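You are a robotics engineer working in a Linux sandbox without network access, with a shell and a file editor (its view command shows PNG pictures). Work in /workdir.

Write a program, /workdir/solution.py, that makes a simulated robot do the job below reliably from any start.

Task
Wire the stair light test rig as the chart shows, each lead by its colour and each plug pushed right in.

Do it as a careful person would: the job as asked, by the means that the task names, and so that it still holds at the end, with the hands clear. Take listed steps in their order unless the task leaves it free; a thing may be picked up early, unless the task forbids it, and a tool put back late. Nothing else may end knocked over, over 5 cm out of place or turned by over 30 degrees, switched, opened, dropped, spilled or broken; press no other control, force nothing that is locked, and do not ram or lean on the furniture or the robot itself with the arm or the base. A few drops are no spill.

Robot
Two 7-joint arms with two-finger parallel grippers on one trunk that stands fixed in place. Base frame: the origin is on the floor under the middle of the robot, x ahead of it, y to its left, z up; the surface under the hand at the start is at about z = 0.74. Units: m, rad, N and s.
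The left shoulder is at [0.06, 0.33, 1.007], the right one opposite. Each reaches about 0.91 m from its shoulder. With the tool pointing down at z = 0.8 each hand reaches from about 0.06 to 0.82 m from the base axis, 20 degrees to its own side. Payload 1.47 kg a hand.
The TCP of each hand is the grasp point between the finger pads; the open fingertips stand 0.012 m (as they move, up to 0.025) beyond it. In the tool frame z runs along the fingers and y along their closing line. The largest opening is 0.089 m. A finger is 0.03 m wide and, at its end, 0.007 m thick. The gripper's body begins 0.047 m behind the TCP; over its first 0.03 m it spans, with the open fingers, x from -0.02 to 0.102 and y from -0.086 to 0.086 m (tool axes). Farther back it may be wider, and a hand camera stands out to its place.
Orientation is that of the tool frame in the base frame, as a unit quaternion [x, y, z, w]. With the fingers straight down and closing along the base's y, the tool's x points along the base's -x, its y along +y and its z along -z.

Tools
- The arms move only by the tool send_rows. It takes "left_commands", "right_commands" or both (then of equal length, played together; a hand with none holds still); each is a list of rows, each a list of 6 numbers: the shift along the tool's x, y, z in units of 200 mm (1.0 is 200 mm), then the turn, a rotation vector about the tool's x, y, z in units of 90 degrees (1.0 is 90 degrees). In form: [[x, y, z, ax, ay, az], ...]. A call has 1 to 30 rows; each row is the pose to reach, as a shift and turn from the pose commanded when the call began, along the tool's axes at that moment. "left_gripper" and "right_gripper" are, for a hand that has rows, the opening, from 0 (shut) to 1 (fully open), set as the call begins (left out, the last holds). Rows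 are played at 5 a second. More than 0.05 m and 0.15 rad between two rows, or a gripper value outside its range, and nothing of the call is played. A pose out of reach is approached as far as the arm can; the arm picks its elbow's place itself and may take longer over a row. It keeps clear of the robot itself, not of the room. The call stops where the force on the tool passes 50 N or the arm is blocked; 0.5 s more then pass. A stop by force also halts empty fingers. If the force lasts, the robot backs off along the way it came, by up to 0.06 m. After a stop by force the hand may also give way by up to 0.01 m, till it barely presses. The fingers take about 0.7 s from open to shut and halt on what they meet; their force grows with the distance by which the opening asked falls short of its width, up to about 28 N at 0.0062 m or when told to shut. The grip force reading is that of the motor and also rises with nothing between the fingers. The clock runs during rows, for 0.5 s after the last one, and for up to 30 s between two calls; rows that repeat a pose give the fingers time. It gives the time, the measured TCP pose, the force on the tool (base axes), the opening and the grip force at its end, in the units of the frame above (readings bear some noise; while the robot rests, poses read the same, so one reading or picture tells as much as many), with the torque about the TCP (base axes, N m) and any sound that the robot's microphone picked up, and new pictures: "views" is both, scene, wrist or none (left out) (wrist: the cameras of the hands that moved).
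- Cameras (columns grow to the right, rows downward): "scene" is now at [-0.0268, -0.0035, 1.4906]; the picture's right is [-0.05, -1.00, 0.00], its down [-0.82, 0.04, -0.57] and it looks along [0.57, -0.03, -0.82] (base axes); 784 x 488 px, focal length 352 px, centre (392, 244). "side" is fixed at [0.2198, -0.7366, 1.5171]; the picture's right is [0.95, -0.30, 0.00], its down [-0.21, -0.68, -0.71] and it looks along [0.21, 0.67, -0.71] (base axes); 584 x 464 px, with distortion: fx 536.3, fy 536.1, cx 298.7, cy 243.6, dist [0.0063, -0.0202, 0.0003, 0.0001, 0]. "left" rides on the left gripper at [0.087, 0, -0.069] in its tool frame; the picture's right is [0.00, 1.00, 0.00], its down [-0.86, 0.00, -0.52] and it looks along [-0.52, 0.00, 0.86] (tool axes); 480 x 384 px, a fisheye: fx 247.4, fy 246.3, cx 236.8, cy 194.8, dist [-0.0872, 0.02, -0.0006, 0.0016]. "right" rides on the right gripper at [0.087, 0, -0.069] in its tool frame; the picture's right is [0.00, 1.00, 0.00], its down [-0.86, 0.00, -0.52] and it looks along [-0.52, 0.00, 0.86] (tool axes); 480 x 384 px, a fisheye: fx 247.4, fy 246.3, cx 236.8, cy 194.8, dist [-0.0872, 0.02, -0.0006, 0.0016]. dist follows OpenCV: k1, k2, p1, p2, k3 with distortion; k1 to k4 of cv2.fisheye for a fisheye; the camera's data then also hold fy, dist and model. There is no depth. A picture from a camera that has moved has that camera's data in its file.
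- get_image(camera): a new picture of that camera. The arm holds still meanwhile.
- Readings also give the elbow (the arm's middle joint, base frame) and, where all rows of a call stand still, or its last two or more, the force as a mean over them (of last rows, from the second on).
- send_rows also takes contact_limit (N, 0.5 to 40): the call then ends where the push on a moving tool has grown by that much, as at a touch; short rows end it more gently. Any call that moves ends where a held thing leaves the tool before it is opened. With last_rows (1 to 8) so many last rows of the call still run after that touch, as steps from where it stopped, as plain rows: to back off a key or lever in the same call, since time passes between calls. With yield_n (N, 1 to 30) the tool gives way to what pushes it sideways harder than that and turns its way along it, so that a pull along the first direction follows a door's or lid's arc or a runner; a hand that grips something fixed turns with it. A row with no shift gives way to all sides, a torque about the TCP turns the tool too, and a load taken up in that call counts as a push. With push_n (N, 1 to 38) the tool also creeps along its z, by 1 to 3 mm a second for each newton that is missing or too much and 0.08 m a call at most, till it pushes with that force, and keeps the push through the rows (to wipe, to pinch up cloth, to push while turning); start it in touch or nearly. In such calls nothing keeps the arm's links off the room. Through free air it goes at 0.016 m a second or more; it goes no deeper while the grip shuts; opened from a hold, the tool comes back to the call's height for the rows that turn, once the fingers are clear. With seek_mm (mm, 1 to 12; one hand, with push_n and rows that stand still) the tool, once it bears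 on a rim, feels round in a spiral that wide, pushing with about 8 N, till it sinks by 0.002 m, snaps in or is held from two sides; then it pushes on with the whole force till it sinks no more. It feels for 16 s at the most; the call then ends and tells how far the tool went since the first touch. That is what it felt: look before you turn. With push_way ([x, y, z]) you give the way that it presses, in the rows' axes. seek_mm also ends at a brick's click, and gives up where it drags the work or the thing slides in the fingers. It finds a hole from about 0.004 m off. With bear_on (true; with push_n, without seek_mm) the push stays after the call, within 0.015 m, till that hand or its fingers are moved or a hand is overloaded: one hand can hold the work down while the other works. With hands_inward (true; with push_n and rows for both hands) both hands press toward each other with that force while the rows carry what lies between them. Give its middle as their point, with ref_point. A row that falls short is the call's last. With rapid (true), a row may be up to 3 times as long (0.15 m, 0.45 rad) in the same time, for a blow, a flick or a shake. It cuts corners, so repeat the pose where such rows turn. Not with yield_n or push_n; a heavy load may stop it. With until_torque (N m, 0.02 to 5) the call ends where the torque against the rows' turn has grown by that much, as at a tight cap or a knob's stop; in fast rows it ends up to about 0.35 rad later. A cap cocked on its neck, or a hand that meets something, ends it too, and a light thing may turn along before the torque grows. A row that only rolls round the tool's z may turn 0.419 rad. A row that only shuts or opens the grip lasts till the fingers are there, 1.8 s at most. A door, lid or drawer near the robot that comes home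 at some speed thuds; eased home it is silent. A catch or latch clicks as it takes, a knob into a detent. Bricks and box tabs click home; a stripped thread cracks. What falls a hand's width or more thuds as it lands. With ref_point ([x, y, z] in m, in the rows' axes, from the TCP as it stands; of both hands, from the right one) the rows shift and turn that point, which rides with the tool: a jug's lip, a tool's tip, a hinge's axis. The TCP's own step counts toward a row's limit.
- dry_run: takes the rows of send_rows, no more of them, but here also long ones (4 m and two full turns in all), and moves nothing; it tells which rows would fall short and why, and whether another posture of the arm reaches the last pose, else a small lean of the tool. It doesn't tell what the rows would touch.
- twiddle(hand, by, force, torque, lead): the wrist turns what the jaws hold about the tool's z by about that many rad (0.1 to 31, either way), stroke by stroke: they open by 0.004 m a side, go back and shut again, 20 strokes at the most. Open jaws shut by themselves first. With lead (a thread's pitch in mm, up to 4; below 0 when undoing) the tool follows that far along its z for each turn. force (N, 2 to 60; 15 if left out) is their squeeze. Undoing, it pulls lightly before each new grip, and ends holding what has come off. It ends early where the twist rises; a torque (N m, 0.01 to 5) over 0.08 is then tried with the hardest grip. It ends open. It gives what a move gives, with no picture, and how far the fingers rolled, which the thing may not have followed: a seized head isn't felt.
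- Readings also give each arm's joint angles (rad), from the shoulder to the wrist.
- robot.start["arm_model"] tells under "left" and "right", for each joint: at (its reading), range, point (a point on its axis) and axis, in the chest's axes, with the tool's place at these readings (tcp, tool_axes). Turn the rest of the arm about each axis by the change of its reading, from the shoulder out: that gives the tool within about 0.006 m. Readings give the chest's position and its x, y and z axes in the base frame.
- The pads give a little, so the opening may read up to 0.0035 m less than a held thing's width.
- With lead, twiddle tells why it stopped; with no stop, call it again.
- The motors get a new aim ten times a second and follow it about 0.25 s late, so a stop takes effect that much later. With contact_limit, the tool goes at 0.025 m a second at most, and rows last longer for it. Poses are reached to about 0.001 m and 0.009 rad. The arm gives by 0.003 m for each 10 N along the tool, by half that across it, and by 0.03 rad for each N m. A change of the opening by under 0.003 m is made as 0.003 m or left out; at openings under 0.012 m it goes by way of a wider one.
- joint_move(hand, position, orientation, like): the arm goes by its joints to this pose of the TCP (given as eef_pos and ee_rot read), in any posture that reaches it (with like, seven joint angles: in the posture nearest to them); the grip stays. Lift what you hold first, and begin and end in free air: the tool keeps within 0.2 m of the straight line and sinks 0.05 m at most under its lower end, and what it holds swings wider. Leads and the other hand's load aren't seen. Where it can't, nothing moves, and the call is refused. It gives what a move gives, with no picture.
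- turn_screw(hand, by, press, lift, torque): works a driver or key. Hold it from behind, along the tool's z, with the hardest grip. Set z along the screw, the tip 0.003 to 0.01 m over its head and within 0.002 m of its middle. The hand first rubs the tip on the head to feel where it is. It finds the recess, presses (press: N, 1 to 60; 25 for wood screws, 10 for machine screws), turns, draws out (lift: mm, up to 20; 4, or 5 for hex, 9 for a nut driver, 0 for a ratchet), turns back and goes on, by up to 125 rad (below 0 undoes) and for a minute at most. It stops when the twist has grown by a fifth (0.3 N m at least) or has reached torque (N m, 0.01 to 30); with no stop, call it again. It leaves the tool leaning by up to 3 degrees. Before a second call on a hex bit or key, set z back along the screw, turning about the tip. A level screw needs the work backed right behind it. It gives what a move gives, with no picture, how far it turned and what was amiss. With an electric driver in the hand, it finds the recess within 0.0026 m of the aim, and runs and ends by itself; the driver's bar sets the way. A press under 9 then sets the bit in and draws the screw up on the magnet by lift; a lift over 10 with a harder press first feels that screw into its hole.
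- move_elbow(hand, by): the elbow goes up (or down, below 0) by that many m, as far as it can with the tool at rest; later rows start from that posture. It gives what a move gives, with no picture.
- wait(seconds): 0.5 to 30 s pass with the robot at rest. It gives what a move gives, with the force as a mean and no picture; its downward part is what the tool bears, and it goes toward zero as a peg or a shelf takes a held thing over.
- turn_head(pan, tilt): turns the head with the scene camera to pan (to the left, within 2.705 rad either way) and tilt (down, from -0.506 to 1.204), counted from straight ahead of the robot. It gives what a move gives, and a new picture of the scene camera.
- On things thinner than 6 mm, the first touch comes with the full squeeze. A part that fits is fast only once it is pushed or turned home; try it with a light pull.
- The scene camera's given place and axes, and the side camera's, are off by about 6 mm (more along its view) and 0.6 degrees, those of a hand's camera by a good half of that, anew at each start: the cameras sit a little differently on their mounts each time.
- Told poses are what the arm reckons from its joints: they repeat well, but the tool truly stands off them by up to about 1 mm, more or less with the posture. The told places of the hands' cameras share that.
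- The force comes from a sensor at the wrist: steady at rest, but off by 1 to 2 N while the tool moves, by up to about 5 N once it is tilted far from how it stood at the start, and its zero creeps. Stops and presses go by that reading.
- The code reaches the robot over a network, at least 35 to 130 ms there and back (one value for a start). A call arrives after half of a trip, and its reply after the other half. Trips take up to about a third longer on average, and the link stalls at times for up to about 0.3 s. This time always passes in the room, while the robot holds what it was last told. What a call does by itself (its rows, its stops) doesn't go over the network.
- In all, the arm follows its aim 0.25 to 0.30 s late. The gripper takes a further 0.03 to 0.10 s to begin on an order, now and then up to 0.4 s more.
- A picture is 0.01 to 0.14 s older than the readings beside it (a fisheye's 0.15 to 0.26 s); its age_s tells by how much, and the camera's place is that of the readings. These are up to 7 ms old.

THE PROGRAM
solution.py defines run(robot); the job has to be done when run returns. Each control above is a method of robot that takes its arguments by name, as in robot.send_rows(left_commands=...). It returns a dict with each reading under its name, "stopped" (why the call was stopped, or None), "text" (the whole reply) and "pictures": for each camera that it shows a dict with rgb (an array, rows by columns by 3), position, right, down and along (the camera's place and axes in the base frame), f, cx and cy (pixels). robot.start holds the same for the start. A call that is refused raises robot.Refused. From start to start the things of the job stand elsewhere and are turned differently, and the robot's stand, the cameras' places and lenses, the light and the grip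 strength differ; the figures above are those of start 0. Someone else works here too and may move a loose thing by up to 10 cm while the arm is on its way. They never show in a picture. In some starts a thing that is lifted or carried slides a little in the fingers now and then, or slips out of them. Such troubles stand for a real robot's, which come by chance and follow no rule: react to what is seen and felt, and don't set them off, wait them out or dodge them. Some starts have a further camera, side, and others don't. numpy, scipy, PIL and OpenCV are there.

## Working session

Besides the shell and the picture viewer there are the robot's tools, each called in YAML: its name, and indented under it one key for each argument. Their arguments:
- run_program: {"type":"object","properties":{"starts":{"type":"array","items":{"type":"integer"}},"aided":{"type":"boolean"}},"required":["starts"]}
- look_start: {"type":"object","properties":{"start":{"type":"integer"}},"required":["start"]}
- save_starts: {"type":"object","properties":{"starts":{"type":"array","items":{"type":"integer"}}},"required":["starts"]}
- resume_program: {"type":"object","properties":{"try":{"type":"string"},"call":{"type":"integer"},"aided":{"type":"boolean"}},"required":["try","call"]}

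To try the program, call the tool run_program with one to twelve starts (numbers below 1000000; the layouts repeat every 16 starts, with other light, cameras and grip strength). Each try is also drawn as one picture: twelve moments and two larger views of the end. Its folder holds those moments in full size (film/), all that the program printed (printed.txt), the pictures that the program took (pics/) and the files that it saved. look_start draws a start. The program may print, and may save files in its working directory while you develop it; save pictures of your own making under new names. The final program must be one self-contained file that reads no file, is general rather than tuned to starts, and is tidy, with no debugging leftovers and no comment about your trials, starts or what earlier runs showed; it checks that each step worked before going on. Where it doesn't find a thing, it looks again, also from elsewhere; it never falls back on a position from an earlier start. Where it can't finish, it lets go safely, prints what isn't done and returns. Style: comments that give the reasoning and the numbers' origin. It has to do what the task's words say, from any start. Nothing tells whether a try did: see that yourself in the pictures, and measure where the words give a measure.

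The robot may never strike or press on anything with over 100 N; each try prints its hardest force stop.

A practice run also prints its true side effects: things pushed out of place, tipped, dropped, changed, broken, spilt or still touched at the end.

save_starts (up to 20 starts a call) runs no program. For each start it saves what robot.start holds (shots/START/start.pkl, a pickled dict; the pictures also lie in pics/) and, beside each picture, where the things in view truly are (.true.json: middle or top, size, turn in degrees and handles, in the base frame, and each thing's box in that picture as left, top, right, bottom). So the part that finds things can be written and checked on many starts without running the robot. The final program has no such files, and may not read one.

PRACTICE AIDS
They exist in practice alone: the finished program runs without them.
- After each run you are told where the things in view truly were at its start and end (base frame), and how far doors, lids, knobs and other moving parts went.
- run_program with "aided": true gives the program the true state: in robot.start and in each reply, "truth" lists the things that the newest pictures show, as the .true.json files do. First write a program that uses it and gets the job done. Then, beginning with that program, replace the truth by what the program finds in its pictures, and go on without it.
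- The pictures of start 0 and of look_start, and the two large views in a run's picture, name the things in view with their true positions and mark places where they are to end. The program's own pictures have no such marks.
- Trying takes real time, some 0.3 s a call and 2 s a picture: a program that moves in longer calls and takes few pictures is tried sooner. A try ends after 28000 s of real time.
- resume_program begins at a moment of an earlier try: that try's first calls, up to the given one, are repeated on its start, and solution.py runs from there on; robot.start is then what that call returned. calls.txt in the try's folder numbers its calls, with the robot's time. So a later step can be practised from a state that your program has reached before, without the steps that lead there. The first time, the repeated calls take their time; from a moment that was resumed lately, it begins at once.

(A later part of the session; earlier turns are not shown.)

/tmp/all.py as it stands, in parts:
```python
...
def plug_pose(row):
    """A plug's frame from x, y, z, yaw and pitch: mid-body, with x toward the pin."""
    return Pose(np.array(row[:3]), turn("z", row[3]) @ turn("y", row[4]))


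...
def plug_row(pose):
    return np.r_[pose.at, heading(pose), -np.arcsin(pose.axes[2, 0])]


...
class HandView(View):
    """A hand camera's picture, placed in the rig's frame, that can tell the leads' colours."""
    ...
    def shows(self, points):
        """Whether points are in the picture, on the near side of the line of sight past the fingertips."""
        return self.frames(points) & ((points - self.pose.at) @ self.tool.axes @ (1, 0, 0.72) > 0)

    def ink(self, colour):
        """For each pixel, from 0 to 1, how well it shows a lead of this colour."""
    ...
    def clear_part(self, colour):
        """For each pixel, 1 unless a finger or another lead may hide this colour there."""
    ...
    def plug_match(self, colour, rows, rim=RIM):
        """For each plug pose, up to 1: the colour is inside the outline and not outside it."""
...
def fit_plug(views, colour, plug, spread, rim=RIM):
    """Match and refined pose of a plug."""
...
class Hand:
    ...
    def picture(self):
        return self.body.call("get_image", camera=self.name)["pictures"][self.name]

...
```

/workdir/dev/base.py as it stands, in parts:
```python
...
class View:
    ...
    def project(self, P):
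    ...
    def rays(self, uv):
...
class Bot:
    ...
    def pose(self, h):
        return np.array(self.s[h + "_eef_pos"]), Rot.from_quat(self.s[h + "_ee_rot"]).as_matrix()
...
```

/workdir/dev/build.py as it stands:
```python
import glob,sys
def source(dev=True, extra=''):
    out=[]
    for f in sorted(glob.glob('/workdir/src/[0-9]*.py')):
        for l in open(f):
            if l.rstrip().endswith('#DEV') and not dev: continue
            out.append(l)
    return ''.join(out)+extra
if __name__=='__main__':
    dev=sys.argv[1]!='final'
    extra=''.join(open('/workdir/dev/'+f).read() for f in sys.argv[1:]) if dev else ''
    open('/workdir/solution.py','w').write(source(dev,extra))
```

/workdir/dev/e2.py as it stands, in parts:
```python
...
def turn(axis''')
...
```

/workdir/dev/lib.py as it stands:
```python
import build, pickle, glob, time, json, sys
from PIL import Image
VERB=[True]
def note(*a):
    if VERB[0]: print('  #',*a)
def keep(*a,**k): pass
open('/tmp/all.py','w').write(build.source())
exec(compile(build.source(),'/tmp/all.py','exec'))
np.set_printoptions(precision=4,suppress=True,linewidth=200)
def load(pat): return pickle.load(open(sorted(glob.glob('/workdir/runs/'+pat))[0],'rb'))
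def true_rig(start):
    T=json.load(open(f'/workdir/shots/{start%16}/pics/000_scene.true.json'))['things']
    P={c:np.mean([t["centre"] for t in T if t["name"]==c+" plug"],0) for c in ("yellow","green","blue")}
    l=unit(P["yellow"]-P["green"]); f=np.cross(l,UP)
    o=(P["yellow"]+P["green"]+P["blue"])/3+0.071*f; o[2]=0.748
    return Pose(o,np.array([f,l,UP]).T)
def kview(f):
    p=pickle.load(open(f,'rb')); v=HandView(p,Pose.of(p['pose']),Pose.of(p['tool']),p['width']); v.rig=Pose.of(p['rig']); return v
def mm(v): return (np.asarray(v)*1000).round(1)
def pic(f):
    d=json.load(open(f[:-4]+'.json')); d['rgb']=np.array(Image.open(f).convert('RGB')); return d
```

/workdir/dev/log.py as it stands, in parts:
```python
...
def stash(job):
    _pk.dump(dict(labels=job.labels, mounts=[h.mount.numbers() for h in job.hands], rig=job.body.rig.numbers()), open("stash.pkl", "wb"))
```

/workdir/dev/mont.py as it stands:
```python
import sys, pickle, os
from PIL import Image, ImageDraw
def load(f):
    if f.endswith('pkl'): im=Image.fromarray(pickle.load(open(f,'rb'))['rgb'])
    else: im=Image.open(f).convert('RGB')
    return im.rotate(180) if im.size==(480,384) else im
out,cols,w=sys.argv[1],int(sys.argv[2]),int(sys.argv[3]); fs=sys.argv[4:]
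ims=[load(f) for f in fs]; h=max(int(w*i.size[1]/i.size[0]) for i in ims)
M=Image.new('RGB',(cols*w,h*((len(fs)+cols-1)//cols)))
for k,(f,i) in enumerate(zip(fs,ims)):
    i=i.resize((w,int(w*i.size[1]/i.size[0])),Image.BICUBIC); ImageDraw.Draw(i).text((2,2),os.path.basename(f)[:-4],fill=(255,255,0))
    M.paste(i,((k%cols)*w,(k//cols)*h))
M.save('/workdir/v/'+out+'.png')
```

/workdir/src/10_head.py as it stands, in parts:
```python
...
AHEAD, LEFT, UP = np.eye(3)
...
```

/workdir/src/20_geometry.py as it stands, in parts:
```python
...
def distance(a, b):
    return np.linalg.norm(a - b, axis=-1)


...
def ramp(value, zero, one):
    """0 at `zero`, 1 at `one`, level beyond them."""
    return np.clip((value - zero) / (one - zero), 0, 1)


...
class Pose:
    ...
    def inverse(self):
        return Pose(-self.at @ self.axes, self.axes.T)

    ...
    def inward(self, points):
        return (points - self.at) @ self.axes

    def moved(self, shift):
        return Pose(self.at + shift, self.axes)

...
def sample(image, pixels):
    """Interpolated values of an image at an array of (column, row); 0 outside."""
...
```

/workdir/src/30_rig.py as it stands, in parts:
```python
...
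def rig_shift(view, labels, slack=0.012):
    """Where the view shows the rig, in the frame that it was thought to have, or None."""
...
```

View /workdir/v/a.png

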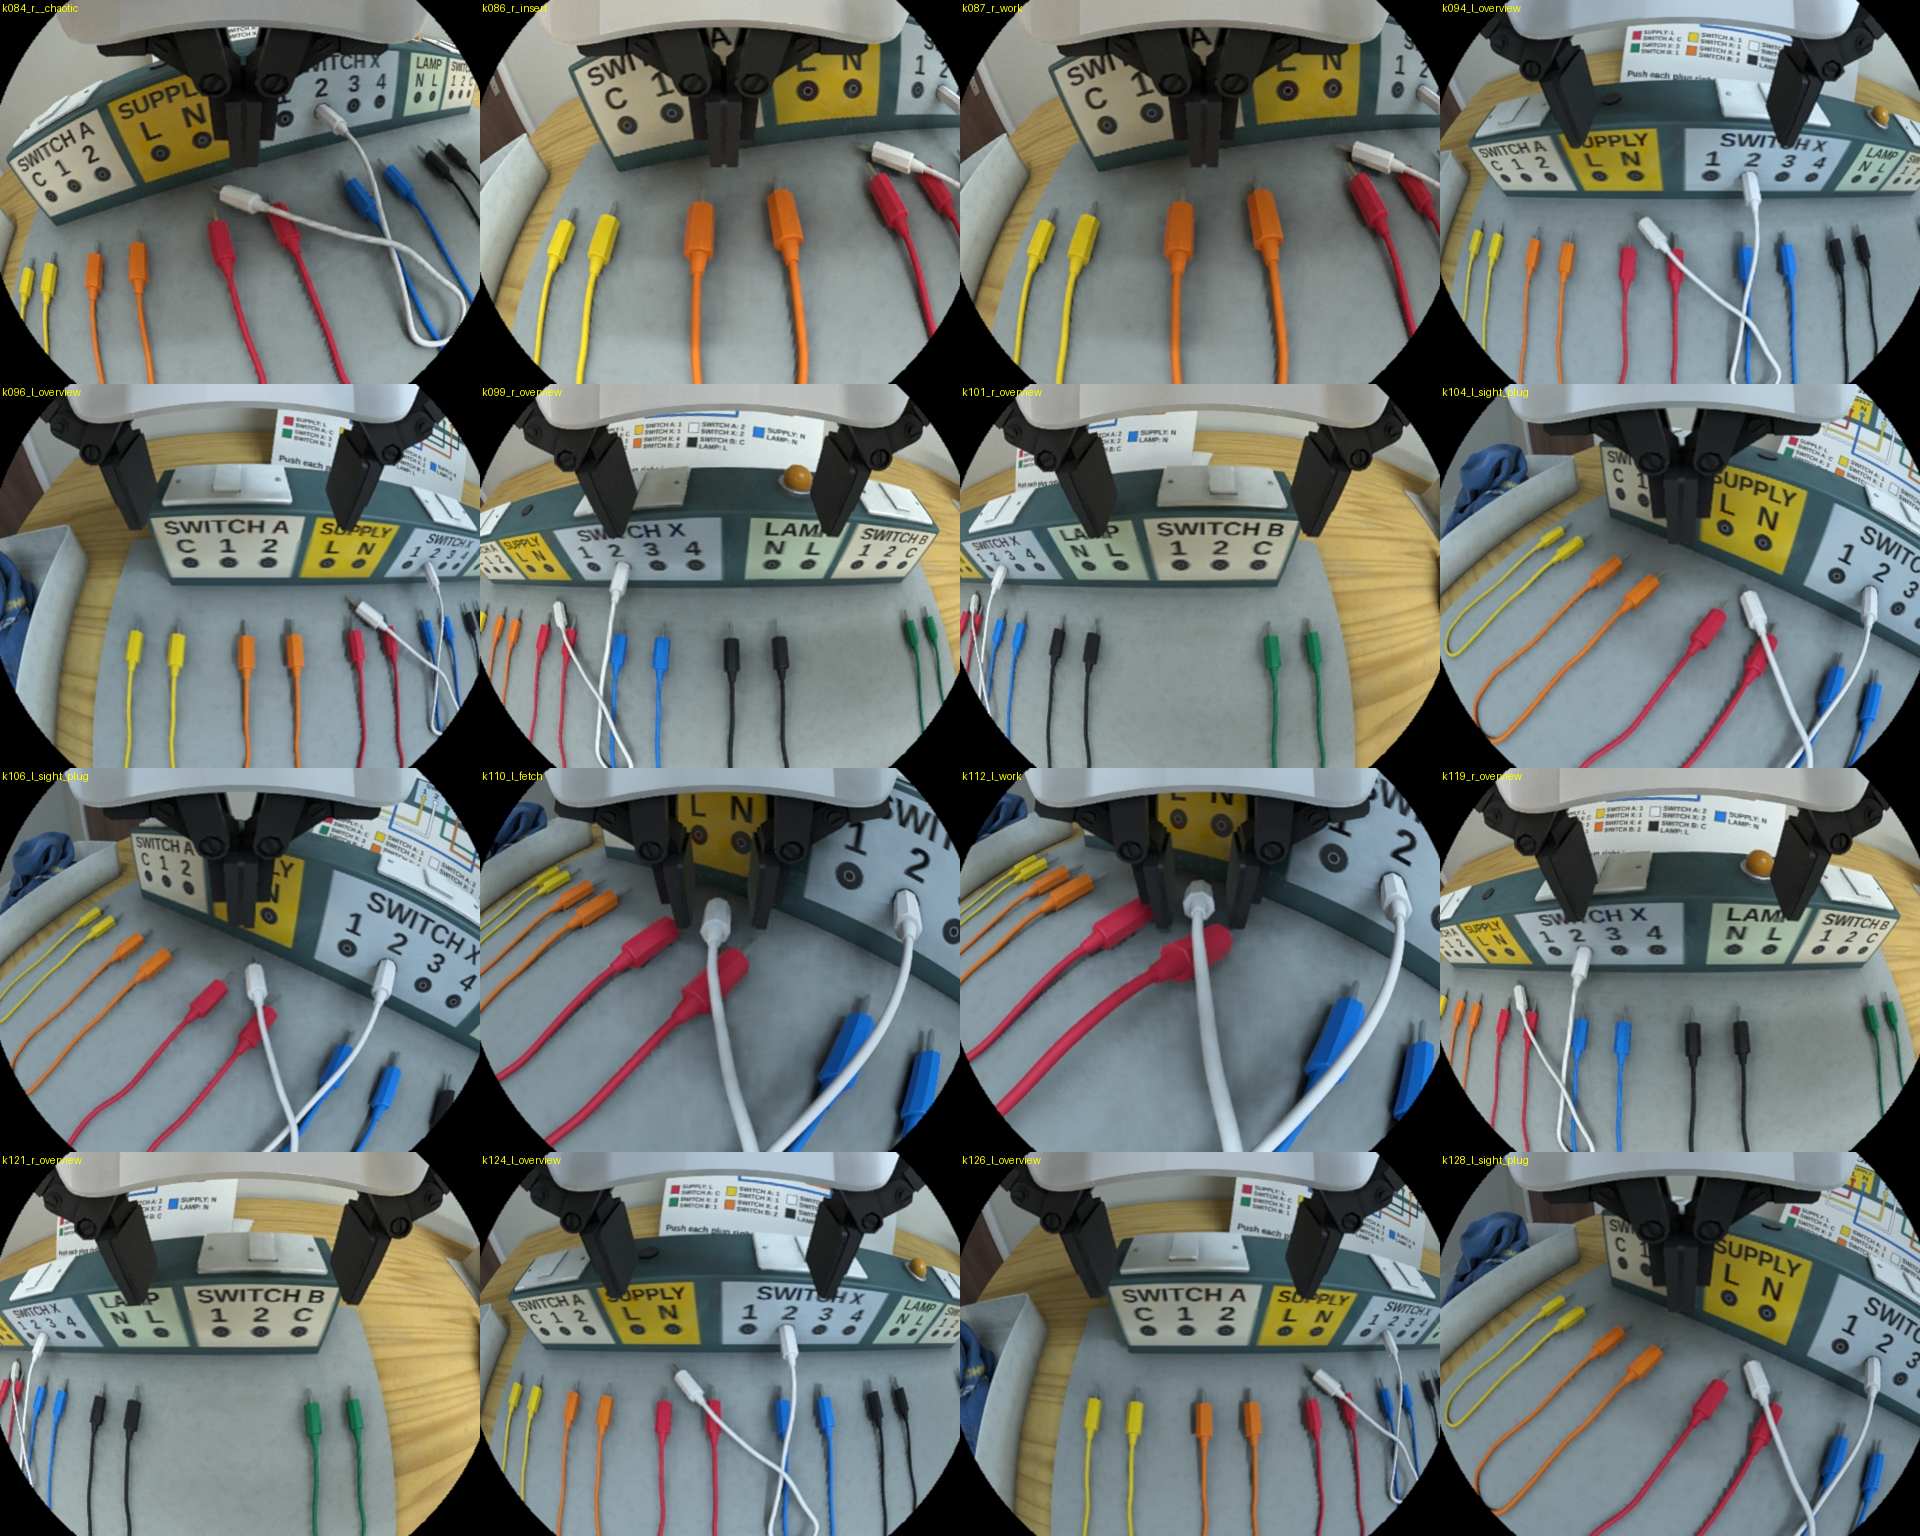

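```bash
cd /workdir; for d in runs/01[678]*; do echo $d $(ls $d | grep -c "^k") $(ls $d | grep -v "^k" | tr '\n' ' '); done; du -sh runs; ls runs/018_start145 | grep "^k" | tail -2; cat dev/res.py dev/x1.py; ls dev
```

```text
runs/016_start128 84 calls.txt film.png log.txt printed.txt solution.py stash.pkl
runs/016_start130 115 calls.txt film.png log.txt printed.txt solution.py stash.pkl
runs/016_start139 112 calls.txt film.png log.txt printed.txt solution.py stash.pkl
runs/016_start143 113 calls.txt film.png log.txt printed.txt solution.py stash.pkl
runs/017_start132 107 calls.txt film.png log.txt printed.txt solution.py stash.pkl
runs/017_start135 117 calls.txt film.png log.txt printed.txt solution.py stash.pkl
runs/017_start140 136 calls.txt film.png log.txt printed.txt solution.py stash.pkl
runs/017_start144 113 calls.txt film.png log.txt printed.txt solution.py stash.pkl
runs/018_start145 259 calls.txt film.png log.txt printed.txt solution.py stash.pkl
runs/018_start152 206 calls.txt film.png log.txt printed.txt solution.py stash.pkl
runs/018_start158 154 calls.txt film.png log.txt printed.txt solution.py stash.pkl
runs/018_start160 172 calls.txt film.png log.txt printed.txt solution.py stash.pkl
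2.4G	runs
k997_r_wire.pkl
k999_r_press_home.pkl

import glob as _g
def restore(robot, run, k, filled, unsnapped=()):
    job = Job(robot)
    s = _pk.load(open(f'/workdir/runs/{run}/stash.pkl','rb'))
    job.labels = s['labels']
    for h, m in zip(job.hands, s['mounts']): h.mount = Pose.of(m)
    job.body.rig = Pose.of(_pk.load(open(_g.glob(f'/workdir/runs/{run}/k{k:03d}*')[0],'rb'))['rig'])
    job.head_error = Pose(np.zeros(3), np.eye(3))
    job.chart = "red yellow white red blue yellow white green orange blue black green orange black".split()
    idx = lambda y: int(abs(SOCKET_Y*1000-y).argmin())
    job.filled = {idx(y) for y in filled}; job.snapped = job.filled - {idx(y) for y in unsnapped}
    L=dict(yellow=(346,302),orange=(238,194),red=(130,86),blue=(22,-22),black=(-86,-130),white=(-194,-238),green=(-302,-346))
    job.laid_out = {c:[job.body.rig @ plug_pose([-.074,y/1000,.007,0,0]) for y in v] for c,v in L.items()}
    job.loose = {c:list(v)[:2-sum(job.chart[i]==c for i in job.filled)] for c,v in job.laid_out.items()}
    job.idx = idx
    return job

def run(robot):
    job = restore(robot, '009_start57', 147, (-54,-254,290,160,254), (254,))
    job.press_home(job.idx(254))
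    job.check_socket(job.look(job.hands[0])[0], job.idx(254))
    note(true_plugs(job.body,'yellow'))
K
L
base.py
build.py
cal004.pkl
cal004b.pkl
chaos.py
e.py
e1.py
e2.py
e3.py
e4.py
e5.py
ed.py
fing.pkl
flip.py
gaps.py
ins.py
lib.py
lint.py
log.py
m0.py
m1.py
m2.py
mont.py
res.py
snap.py
st.py
t1.py
t10.py
t11.py
t12.py
t13.py
t2.py
t20.py
t21.py
t22.py
t23.py
t24.py
t25.py
t26.py
t3.py
t4.py
t5.py
t6.py
t7.py
t8.py
t9.py
x1.py
x2.py
```

```bash
cd /workdir; python3 dev/mont.py a 4 480 $(dev/K 018_start152 1210 1278 | grep -v _work | awk 'NR==1||NR==3||NR==5||NR==6') $(dev/K 018_start158 856 931 | grep -v _work | awk 'NR==1||NR==3||NR==4||NR==6') $(dev/K 018_start160 802 872 | grep -v _work | awk 'NR==3||NR==4||NR==5||NR==6')
```

```text
(no output)
```

View /workdir/v/a.png

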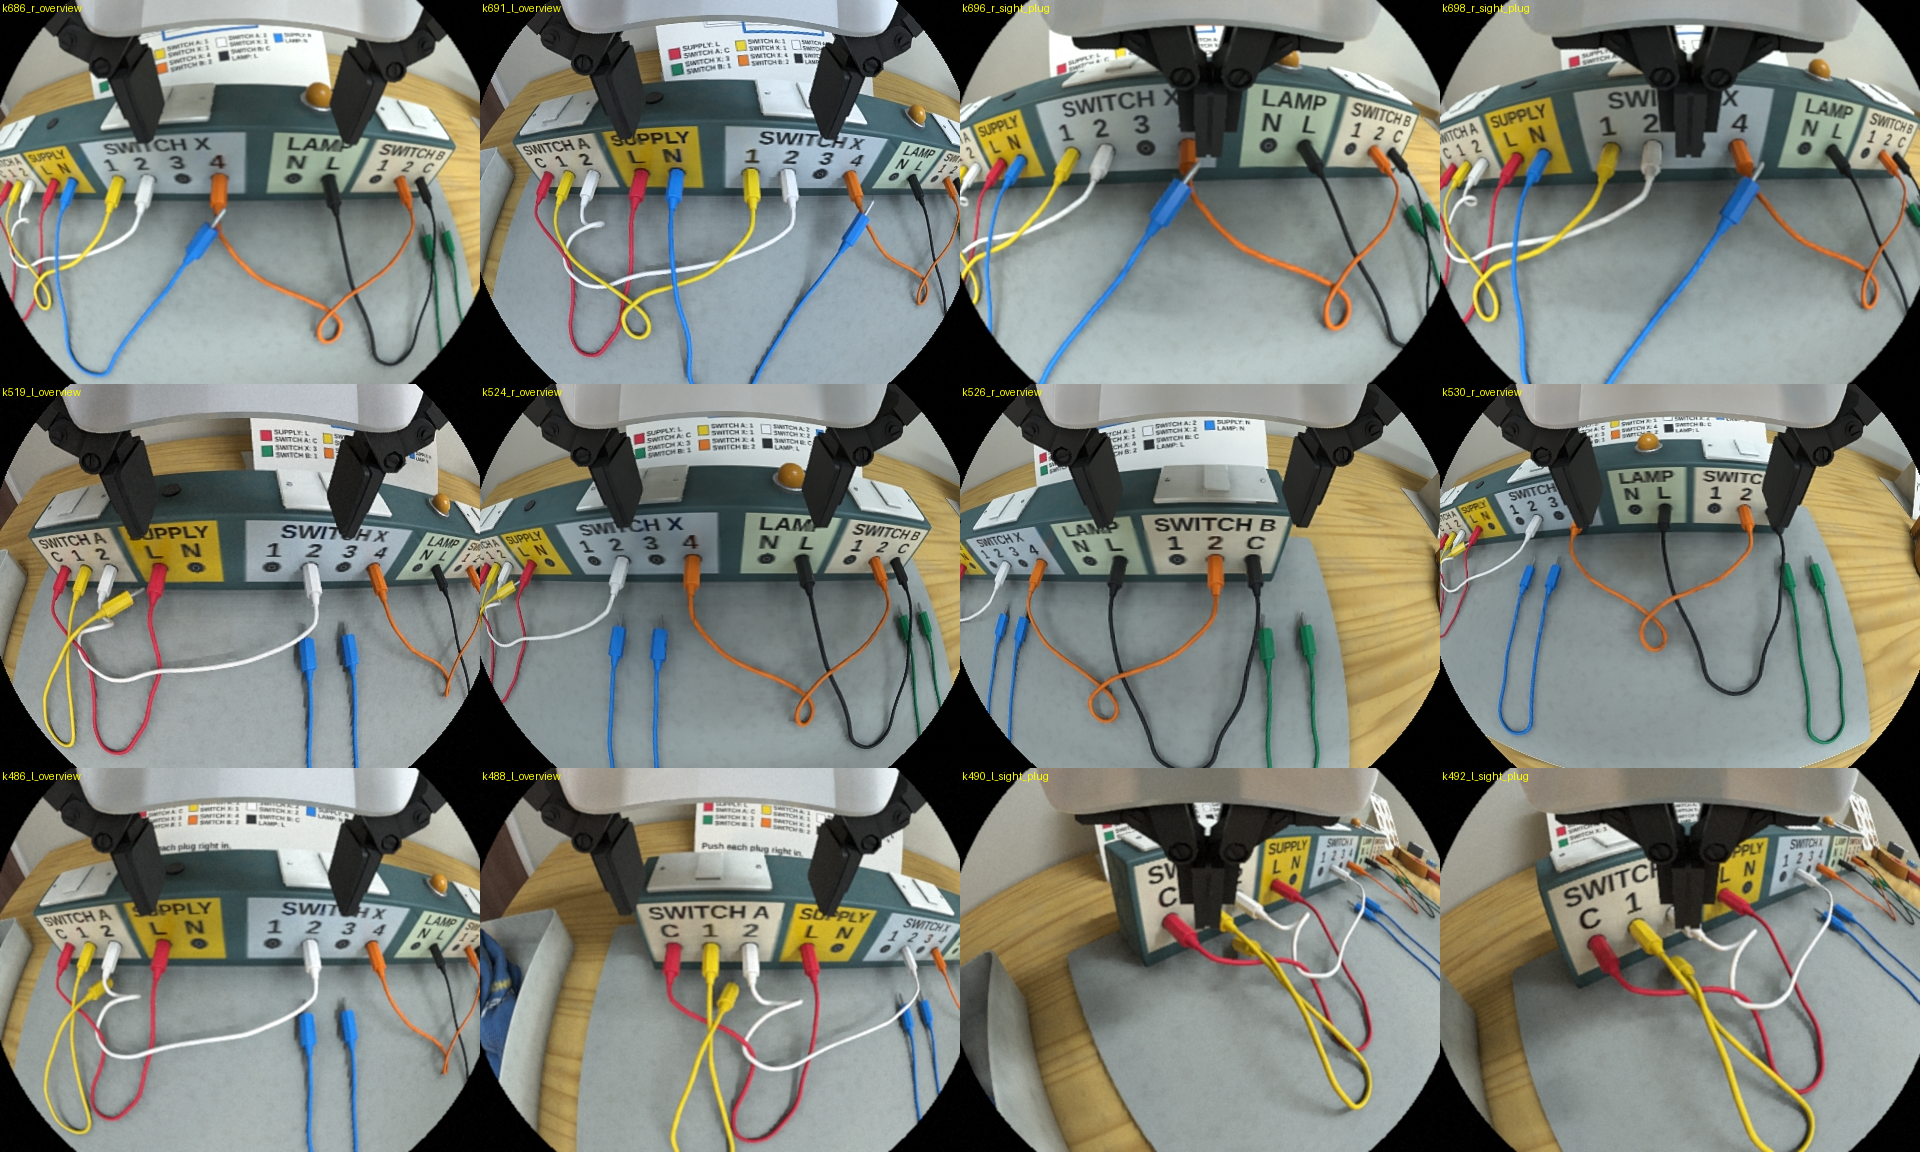

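```bash
cd /workdir; cat > dev/slide.py <<'E'
import glob,re,numpy as np
for d in sorted(glob.glob('/workdir/runs/0*')):
    try: L=open(d+'/log.txt').read().split('\n')
    except: continue
    out=[]
    for l in L:
        if '# front' in l:
            v=[np.array(list(map(float,re.findall(r'-?\d+\.?\d*',s)))) for s in re.findall(r'\[([-\d. ,]+)\]',l)]
            v=[x for x in v if len(x)==3]
            if len(v)>1:
                e=min((t-v[-1] for t in v[:-1]),key=np.linalg.norm); out.append(e)
    if out:
        out=np.array(out); m=np.median(out,0)
        print(d[-12:],len(out),m.round(1),[ (i,(e-m).round(0).astype(int).tolist()) for i,e in enumerate(out) if np.linalg.norm(e-m)>3.5])
E
python3 dev/slide.py | tail -32 | cut -c1-230; grep -h "heard" runs/018*/log.txt | sed -E 's/.*heard: ([a-z ,]+).*/\1/' | sort | uniq -c
```

```text
s/005_start0 7 [23.3 97.1  2. ] [(0, [14, -23, 32]), (1, [12, 52, 32]), (2, [0, 152, -3]), (3, [-62, -301, -36]), (4, [-69, -52, 0]), (5, [-59, 0, -36]), (6, [11, 32, 32])]
/005_start11 9 [ 23.1 152.1   1. ] [(0, [-55, -181, -34]), (1, [9, 0, 33]), (2, [0, 97, 0]), (3, [-24, -111, -1]), (4, [48, 165, 30]), (5, [8, -199, 32]), (6, [6, 48, -1]), (7, [-55, -234, -35]), (8, [-48, 46, 0])]
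/005_start13 6 [ 29.1 118.5  16.5] [(0, [9, -46, 18]), (1, [7, 31, 18]), (2, [-7, 129, -18]), (3, [-82, -324, -50]), (4, [-66, -11, -42]), (5, [7, 11, 18])]
s/005_start8 10 [-25.   50.8 -16.5] [(0, [-6, -78, -18]), (1, [5, 78, 16]), (2, [59, 100, 50]), (3, [84, 193, -18]), (4, [-5, -252, -18]), (5, [-68, -256, 16]), (6, [58, -100, 50]), (7, [97, 111, -16]), (8, [-10, -129, -18]), (9, 
s/006_start6 1 [-0.2  0.1  0.9] []
s/007_start0 8 [ 0.1 -0.3  1. ] []
/007_start11 4 [0.5 0.5 0.4] []
/007_start13 9 [-0.6  0.3  0. ] []
s/007_start6 1 [ 1.5 -0.2  0.1] []
/008_start34 4 [ 0.3 -0.6  0.5] []
/008_start75 4 [ 0.  -0.2  0.5] []
/009_start19 10 [ 0.6  0.7 -0.1] []
/009_start42 6 [0.6 0.3 1.3] []
/009_start57 10 [-0.3 -0.6 -0.3] []
/009_start91 10 [-0.5  0.6  0.8] []
012_start102 9 [0.7 0.2 0.9] []
/012_start35 9 [0.4 0.3 0.5] []
/012_start42 10 [0.9 0.  0.8] []
/012_start57 10 [ 0.4 -0.7  0.4] []
013_start118 8 [ 0.9  0.7 -0.9] []
/013_start51 10 [ 0.4  0.4 -0.1] []
/013_start61 10 [-0.4  0.1  0.6] []
/013_start73 10 [0.  0.1 1.3] []
018_start145 13 [ 0.2 -0.6  0.2] [(1, [2, -107, -32]), (2, [-5, 0, 2]), (3, [-18, -112, -33]), (8, [-54, -60, -12])]
018_start152 10 [-0.4  0.  -0.1] [(7, [-20, 79, 2])]
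018_start158 11 [ 0.1 -1.1  0.1] [(2, [-12, -138, -34]), (6, [3, 142, -3])]
018_start160 11 [1.8 0.  0.2] [(2, [-22, -151, -34]), (6, [2, 183, -26])]
     52 snap
      5 thud
```

```bash
cd /workdir; dev/L 018_start145 356 397 140 | cut -c1-150 | grep -v "park\|sight_plug\|rig_shift"; sed -n 397,480p runs/018_start145/log.txt | grep "socket white\|====\|stock white"; python3 dev/mont.py a 4 480 $(dev/K 018_start145 356 480 | grep -v "_work" | awk 'NR!=1&&NR!=8&&NR!=9' | head -8)
```

```text
 # ========= white [-27. 96.7 7. ] 218.0
 # found [(0.99 ([-25.6 96.4 7.  569.  -0. ]))] [([-11.6 17.7 42.7]) ([-26.8 97.5 9.7])]
 # found [(0.97 ([-26.  97.9 7.  538.9 0. ]))] [([-11.4 17.5 42.7]) ([-26.6 97.3 9.7])]
 # two sides 1.0 [-28.3 96.7 10.6 531.5 208.5]
 # way in [-16. 0. 0.]
 # landing [0. 0. 0.]
c160 t=303.2 fetch<wire L n=2 at=[-53.1 93.4 90.9] r=[0.002 -0. 0.339] F=[-0.7 0.1 0.2] w=0.0 q=[0. 0.9 0.8 1.4 -1. 1.1 -1.8] 
c161 t=306.4 fetch<wire L n=13 at=[-35.9 94.4 46.1] r=[0.004 -0. 0.341] F=[-0.7 0.1 0.6] w=0.0 q=[0. 1. 0.8 1.3 -1. 1. -1.8] {cl6} 
c162 t=307.8 set_opening<fetch L n=2 at=[-36. 94.3 45.9] r=[0.004 -0. 0.341] F=[-0.7 0.1 0.1] w=28.0 q=[0. 1. 0.8 1.3 -1. 1. -1.8] 
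 # low 0.98 [ 1. -1.6 0. 44.5 0. ]
c164 t=310.0 lower<fetch L n=7 at=[-36. 94.2 29.5] r=[-0.006 0.002 0.34 ] F=[-0.7 0.0 -0.1] w=28.0 q=[0.1 1. 0.7 1.3 -1. 1. -1.8] {cl6} 
c165 t=311.4 set_opening<fetch L n=2 at=[-36.6 94.7 30.7] r=[-0.003 0.002 0.344] F=[-3.2 1.7 2.0] w=14.8 q=[0.1 1. 0.7 1.3 -1. 1. -1.8] 
c167 t=313.3 fetch<wire L n=2 at=[-51.3 94.4 45.3] r=[-0.001 0.002 0.334] F=[-0.5 0.2 -0.1] w=14.8 q=[0. 1. 0.8 1.4 -1. 1. -1.8] {cl6} 
c168 t=323.7 insert<_chaotic L n=7 at=[-54.8 218.3 65.6] r=[0.002 -0.003 -0.002] F=[-0.5 0.0 0.0] w=14.8 q=[-0.4 0.8 0.9 1.7 -1. 0.8 -2.2] {
 # front [([-10.8 18.  42.7]) ([-45.2 218.5 44.7])] [-40.6 218.8 42.6]
c170 t=325.1 insert<_chaotic L n=3 at=[-47. 217.6 65.6] r=[0.002 -0.003 0.001] F=[-0.4 0.1 -0.2] w=14.8 q=[-0.4 0.8 0.9 1.7 -1. 0.8 -2.2] {c
c171 t=327.6 insert<_chaotic L n=14 at=[-38.8 217.1 64.6] r=[0.004 0.001 0.001] F=[-1.4 0.2 0.0] w=14.8 q=[-0.4 0.9 0.9 1.6 -1. 0.8 -2.2] {c
c172 t=336.0 press<insert L n=8 at=[-33. 217.4 69.3] r=[0.02 0.013 0.005] F=[-1.9 0.4 -0.3] w=14.0 q=[-0.3 0.9 0.9 1.6 -1. 0.9 -2.3] {'push_
c173 t=336.9 push<insert L n=1 at=[-32.7 218.1 69.2] r=[0.003 0.003 -0.003] F=[-5.7 2.2 0.2] w=14.0 q=[-0.4 0.9 0.9 1.6 -1. 0.8 -2.3] 
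c174 t=337.6 push<insert L n=1 at=[-32.7 218. 69.3] r=[0.003 0.005 -0.003] F=[-11.0 2.8 1.6] w=14.0 q=[-0.4 0.9 0.9 1.6 -1. 0.8 -2.3] 
c175 t=338.4 push<insert L n=1 at=[-32.7 218.1 69.1] r=[0.003 0.003 -0.003] F=[-0.9 0.0 -0.4] w=14.0 q=[-0.4 0.9 0.9 1.6 -1. 0.8 -2.3] 
c176 t=339.6 set_opening<let_go L n=2 at=[-32.9 218.1 69.1] r=[0. -0.005 -0.001] F=[-0.4 0.0 0.0] w=24.1 q=[-0.4 0.9 0.9 1.6 -1. 0.8 -2.3] 
c177 t=342.9 let_go<insert L n=3 at=[-38. 218. 134.5] r=[0. -0.007 -0.001] F=[-0.7 0.2 -0.1] w=24.1 q=[-0.4 0.7 1. 1.6 -0.9 0.9 -2.3] {cl3.5
 # socket white 0.15 4.3
 # TROUBLE the white plug did not stay in its socket
  # socket white 0.58 -6.5
  # socket white 0.95 -6.0
  # stock white [array([ -4.5, 274.9,   7. , 248.7,   0. ]), array([ -155.5,   111.9,     7. , -2502.1,     0. ])]
  # ========= white press 218.0
  # socket white 0.61 -8.8
  # socket white 1.0 15.0
```

View /workdir/v/a.png

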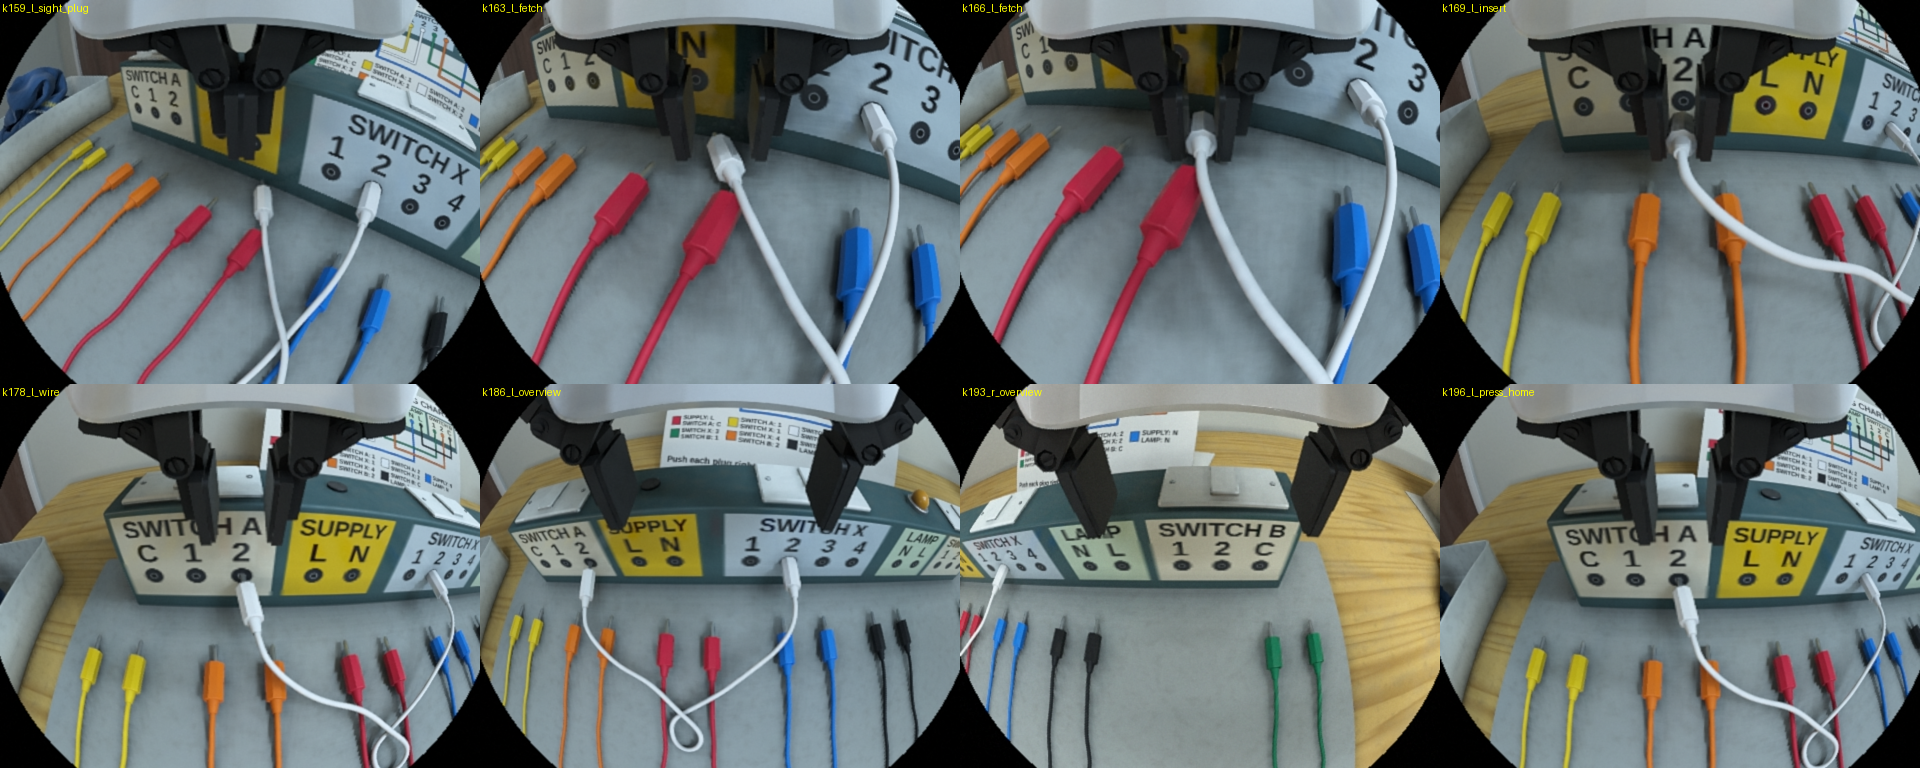

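```bash
cd /workdir; python3 - <<'E'
import glob,re,numpy as np
R=[];M=[]
for d in sorted(glob.glob('runs/01[2367]*')):
    cur=None
    for l in open(d+'/log.txt'):
        if '=====' in l: cur=l.split()[2]+l.split()[-1]
        if 'two sides' in l:
            v=list(map(float,re.findall(r'-?\d+\.?\d*',l)))
            R.append((d[-12:],cur,*v))
        m=re.search(r'# socket (\w+) ([\d.-]+) ([\d.-]+)',l)
        if m and d[5:8] in('016','017') and '128' not in d and '143' not in d: M.append((m.group(1),float(m.group(2)),float(m.group(3))))
A=np.array([r[2:] for r in R]); print(len(A),'match',np.percentile(A[:,0],[1,10,50]),'z',np.percentile(A[:,3],[1,10,50,90,99]),'pitch',np.percentile(A[:,5],[1,10,50,90,99]))
for r in R:
    if r[5]>12 or abs(r[7])>250: print(r)
for c in set(m[0] for m in M): print(c,np.percentile([m[1] for m in M if m[0]==c],[0,5,50]))
E
```

```text
Traceback (most recent call last):
  File "<stdin>", line 12, in <module>
ValueError: setting an array element with a sequence. The requested array has an inhomogeneous shape after 1 dimensions. The detected shape was (292,) + inhomogeneous part.
```

```bash
cd /workdir; python3 - <<'E'
import glob,re,numpy as np
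R=[];M=[]
for d in sorted(glob.glob('runs/01[2367]*')):
    cur=None
    for l in open(d+'/log.txt'):
        if '=====' in l: cur=l.split()[2]+l.split()[-1]
        if '# two sides' in l:
            v=list(map(float,re.findall(r'-?\d+\.?\d*',l)))
            R.append((d[-12:],cur,*v))
        m=re.search(r'# socket (\w+) ([\d.-]+) ([\d.-]+)',l)
        if m and d[5:8] in('016','017') and '128' not in d and '143' not in d: M.append((m.group(1),float(m.group(2)),float(m.group(3))))
A=np.array([r[2:] for r in R]); print(len(A),'match',np.percentile(A[:,0],[1,10,50]),'z',np.percentile(A[:,3],[1,10,50,90,99]),'pitch',np.percentile(A[:,5],[1,10,50,90,99]))
for r in R:
    if r[5]>12 or abs(r[7])>250: print(*r)
for c in set(m[0] for m in M): print(c,np.percentile([m[1] for m in M if m[0]==c],[0,5,50]))
E
```

```text
243 match [0.5784 0.7    0.8   ] z [-1.19   3.02   6.9    9.76  15.928] pitch [-91.954  -1.14   73.7   179.4   254.402]
/012_start35 orange-254.0 0.84 -78.1 224.0 18.2 1060.9 157.9
/012_start35 orange-254.0 0.78 -114.7 203.6 17.3 846.1 203.6
/012_start35 orange-254.0 0.93 -157.3 190.0 16.6 948.0 240.9
/012_start35 white218.0 1.0 -21.0 -303.0 14.0 -949.4 357.5
/012_start35 white218.0 0.99 -20.6 -300.0 12.1 -835.1 261.5
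/012_start57 black-160.0 0.68 -76.6 -82.9 14.4 390.0 228.1
013_start118 orange-254.0 0.68 -71.1 235.0 -2.2 1149.6 -305.2
/013_start51 red290.0 0.75 -75.4 129.9 12.5 37.1 219.4
/013_start73 white218.0 0.92 -75.8 -233.6 15.0 -884.8 280.5
/013_start73 red160.0 0.61 -77.2 85.8 13.8 -432.4 176.4
016_start128 orange-254.0 0.9 -80.4 227.6 14.5 957.8 220.7
016_start139 red160.0 0.75 -67.5 73.7 12.8 -382.2 179.4
017_start140 blue124.0 0.88 -77.5 23.1 13.4 447.8 131.3
green [0.84 0.85 0.89]
black [0.71   0.7765 0.89  ]
yellow [0.81 0.82 0.86]
red [0.82   0.8255 0.9   ]
orange [0.83 0.83 0.87]
blue [0.8  0.82 0.85]
white [0.93 0.95 1.  ]
```

```bash
cd /workdir; python3 - <<'E'
import glob,re,numpy as np
D=[]
for d in sorted(glob.glob('runs/01[2367]*')):
    cur=None;F=[]
    for l in open(d+'/log.txt'):
        if '=====' in l: cur=l.split()[2]+l.split()[-1];F=[]
        if '# found' in l:
            F.append([np.array(list(map(float,re.findall(r'-?\d+\.?\d*',s)))) for s in re.findall(r'array\(\[([^\]]*)\]',l)]); F[-1]=[v for v in F[-1] if len(v)==5]
        if '# two sides' in l:
            v=np.array(list(map(float,re.findall(r'-?\d+\.?\d*',l))))[1:]
            P=[min(f,key=lambda p:np.linalg.norm(p[:2]-v[:2])) for f in F if f]
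            P=[p for p in P if np.linalg.norm(p[:2]-v[:2])<28]; F=[]
            if len(P)>1: D.append((np.linalg.norm(P[0][:2]-P[-1][:2]),d[-12:],cur,v[2]))
print(np.percentile([d[0] for d in D],[50,90,99])); [print(*d) for d in sorted(D)[-8:]]
E
for s in 145 152 158 160; do echo $s; ls runs/018_start$s | grep overview | sort -V | sed 's/_.*//' | tr '\n' ' '; echo; done; cat src/40_plugs.py | sed -n '/^def fit_plug/,$p'
```

```text
[0.85440037 1.61245155 3.76870681]
2.662705391138866 /012_start35 white218.0 5.5
2.846049894151532 017_start140 white218.0 9.1
2.9966648127543536 /012_start35 white18.0 8.0
3.4058772731852853 016_start139 yellow254.0 9.2
3.5468295701936507 /012_start57 white18.0 9.2
3.9293765408776973 013_start118 green-218.0 1.6
3.996248240537634 /012_start35 white218.0 8.2
11.16064514264297 /012_start35 white218.0 4.6
145
k094 k096 k099 k101 k119 k121 k124 k126 k147 k149 k152 k154 k186 k188 k191 k193 k223 k225 k228 k230 k244 k246 k249 k251 k282 k284 k287 k289 k302 k304 k307 k309 k419 k421 k424 k426 k450 k452 k455 k457 k505 k507 k510 k512 k534 k536 k539 k541 k612 k614 k617 k619 k773 k775 k778 k780 k824 k826 k829 k831 k899 k901 k904 k906 k1056 k1058 k1061 k1063 
152
k179 k181 k184 k186 k243 k245 k248 k250 k267 k269 k272 k274 k297 k299 k302 k304 k359 k361 k364 k366 k686 k688 k691 k693 k709 k711 k714 k716 k731 k733 k736 k738 k754 k756 k759 k761 k776 k778 k781 k783 k856 k858 k861 k863 k865 k867 k869 k872 k874 k876 
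158
k137 k139 k142 k144 k354 k356 k359 k361 k519 k521 k524 k526 k528 k530 k532 k535 k537 k539 k726 k728 k731 k733 k735 k737 k739 k742 k744 k746 
160
k117 k119 k122 k124 k310 k312 k315 k317 k481 k483 k486 k488 k503 k505 k508 k510 k526 k528 k531 k533 k548 k550 k553 k555 k571 k573 k576 k578 k756 k758 k761 k763 
def fit_plug(views, colour, plug, spread, rim=RIM):
    """Match and refined pose of a plug."""
    def score(rows):
        return np.mean([view.plug_match(colour, rows, rim) for view in views], 0)

    row, match = climb(score, plug_row(plug), np.array(spread) + 1e-9)
    return match, plug_pose(row)


def triangulate(views, colour, plug):
    """Match and full pose of a plug that the last view shows as if it lay flat at `plug`."""
    pixel = views[-1].project(plug.at)
    rows = np.array([[*views[-1].at_height(pixel, z), heading(plug) + yaw, pitch]
                     for z in np.arange(BODY_RADIUS, 0.07, 0.002)
                     for yaw in np.arange(-0.3, 0.31, 0.1) for pitch in np.arange(-0.6, 1, 0.15)])
    start = rows[np.sum([view.plug_match(colour, rows) for view in views], 0).argmax()]
    return fit_plug(views, colour, plug_pose(start), IN_THE_AIR)
```

```bash
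cd /workdir/dev; cat > new3d.py <<'E'
from scipy.ndimage import gaussian_filter, maximum_filter

def vote(views, points, image_of):
    """From 0 to 1, how well the views agree on a mask at each point; `image_of` gives a view's mask and weights."""

def presence(views, colour, points):
    """From 0 to 1, how well the views agree that a lead of this colour passes through each point."""
    votes, voters = 0, 0.5  # so that one view alone doesn't make it sure
    for view in views:
        pixels = view.project(points)
        weight = sample(view.clear_part(colour) * view.scene, pixels) * ramp(distance(points, view.pose.at), 0.4, 0.28)
        votes = votes + weight * sample(view.ink(colour), pixels)
        voters = voters + weight
    return (votes / voters) ** 2

def plugs_in_space(views, colour):
    grid = np.moveaxis(np.mgrid[-0.3:-0.008:0.003, -0.45:0.45:0.003, 0.004:0.07:0.003], 0, -1)
    solid = gaussian_filter(presence(views, colour, grid), 1.3)
    peaks = (solid > 0.15) & (solid == maximum_filter(solid, 9))
    found = []
    for i in np.argsort(-solid[peaks])[:6]:
        middle = grid[peaks][i]
        near = sorted((view for view in views if view.shows(middle)), key=lambda view: distance(view.pose.at, middle))[:4]
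        starts = np.array([[*(middle + turn("z", yaw) @ (x, 0, 0)), yaw, pitch] for yaw in np.arange(-3, 3.1, 0.2)
                           for pitch in (-0.6, -0.3, 0, 0.3, 0.6) for x in (-0.008, -0.004, 0, 0.004, 0.008)])
        start = starts[np.sum([view.plug_match(colour, starts) for view in near], 0).argmax()]
        found.append((*fit_plug(near, colour, plug_pose(start), (0.002,0.002,0.002,0.1,0.1)), solid[peaks][i]))
    return found
E
cat > t30.py <<'E'
from lib import *
exec(open('new3d.py').read())
VERB[0]=False
def views_of(run, ks):
    st=pickle.load(open(f'/workdir/runs/{run}/stash.pkl','rb')); V=[]
    for k in ks:
        v=kview(glob.glob(f'/workdir/runs/{run}/k{k:03d}_*')[0]); s=rig_shift(v,st['labels'],0.017)
        if s:
            s=s.moved(-s.at[2]*UP).inverse(); v=HandView(v.picture,s@v.pose,s@v.tool,0.089)
        pixels=np.indices(v.rgb.shape[1::-1]).T
        v.scene=v.shows(v.pose.at+0.1*v.rays(pixels)).astype(np.float32)
        V.append(v)
    return V
CASES=[('018_start145',(94,96,99,101),'white'),('018_start145',(186,188,191,193),'white'),('018_start145',(419,421,424,426),'white'),('018_start145',(450,452,455,457),'orange'),('018_start145',(899,901,904,906),'blue'),
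('018_start152',(179,181,184,186),'black'),('018_start152',(243,245,248,250),'orange'),('018_start152',(686,688,691,693),'blue'),('018_start152',(856,858,861,863,865,867,869,872,874,876),'blue'),
('018_start158',(519,521,524,526),'yellow'),('018_start158',(519,521,524,526,528,530,532,535,537,539),'yellow'),('018_start158',(137,139,142,144),'black'),('018_start160',(481,483,486,488),'yellow'),('018_start160',(310,312,315,317),'red')]
if __name__=='__main__':
  for run,ks,c in CASES:
    V=views_of(run,ks); t=time.time(); F=plugs_in_space(V,c)
    T=[mm(V[-1].rig.inward(np.array(x['centre']))) for v in V[:4] for x in v.picture['truth'] or [] if x['name']==c+' plug']
    print(run[-3:],ks[0],len(ks),c,round(time.time()-t,1),{tuple(x.round(0).tolist()) for x in T})
    for m,p,s in F:
        if m>0.35: print('   ',round(m,2),round(s,2),mm(plug_row(p)).round(0))
    print('    rest',[(round(float(m),2),round(float(s),2)) for m,p,s in F if m<=0.35])
E
python3 t30.py
```

```text
Traceback (most recent call last):
  File "/workdir/dev/t30.py", line 20, in <module>
    T=[mm(V[-1].rig.inward(np.array(x['centre']))) for v in V[:4] for x in v.picture['truth'] or [] if x['name']==c+' plug']
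          ^^^^^^^^^
AttributeError: 'HandView' object has no attribute 'rig'
```

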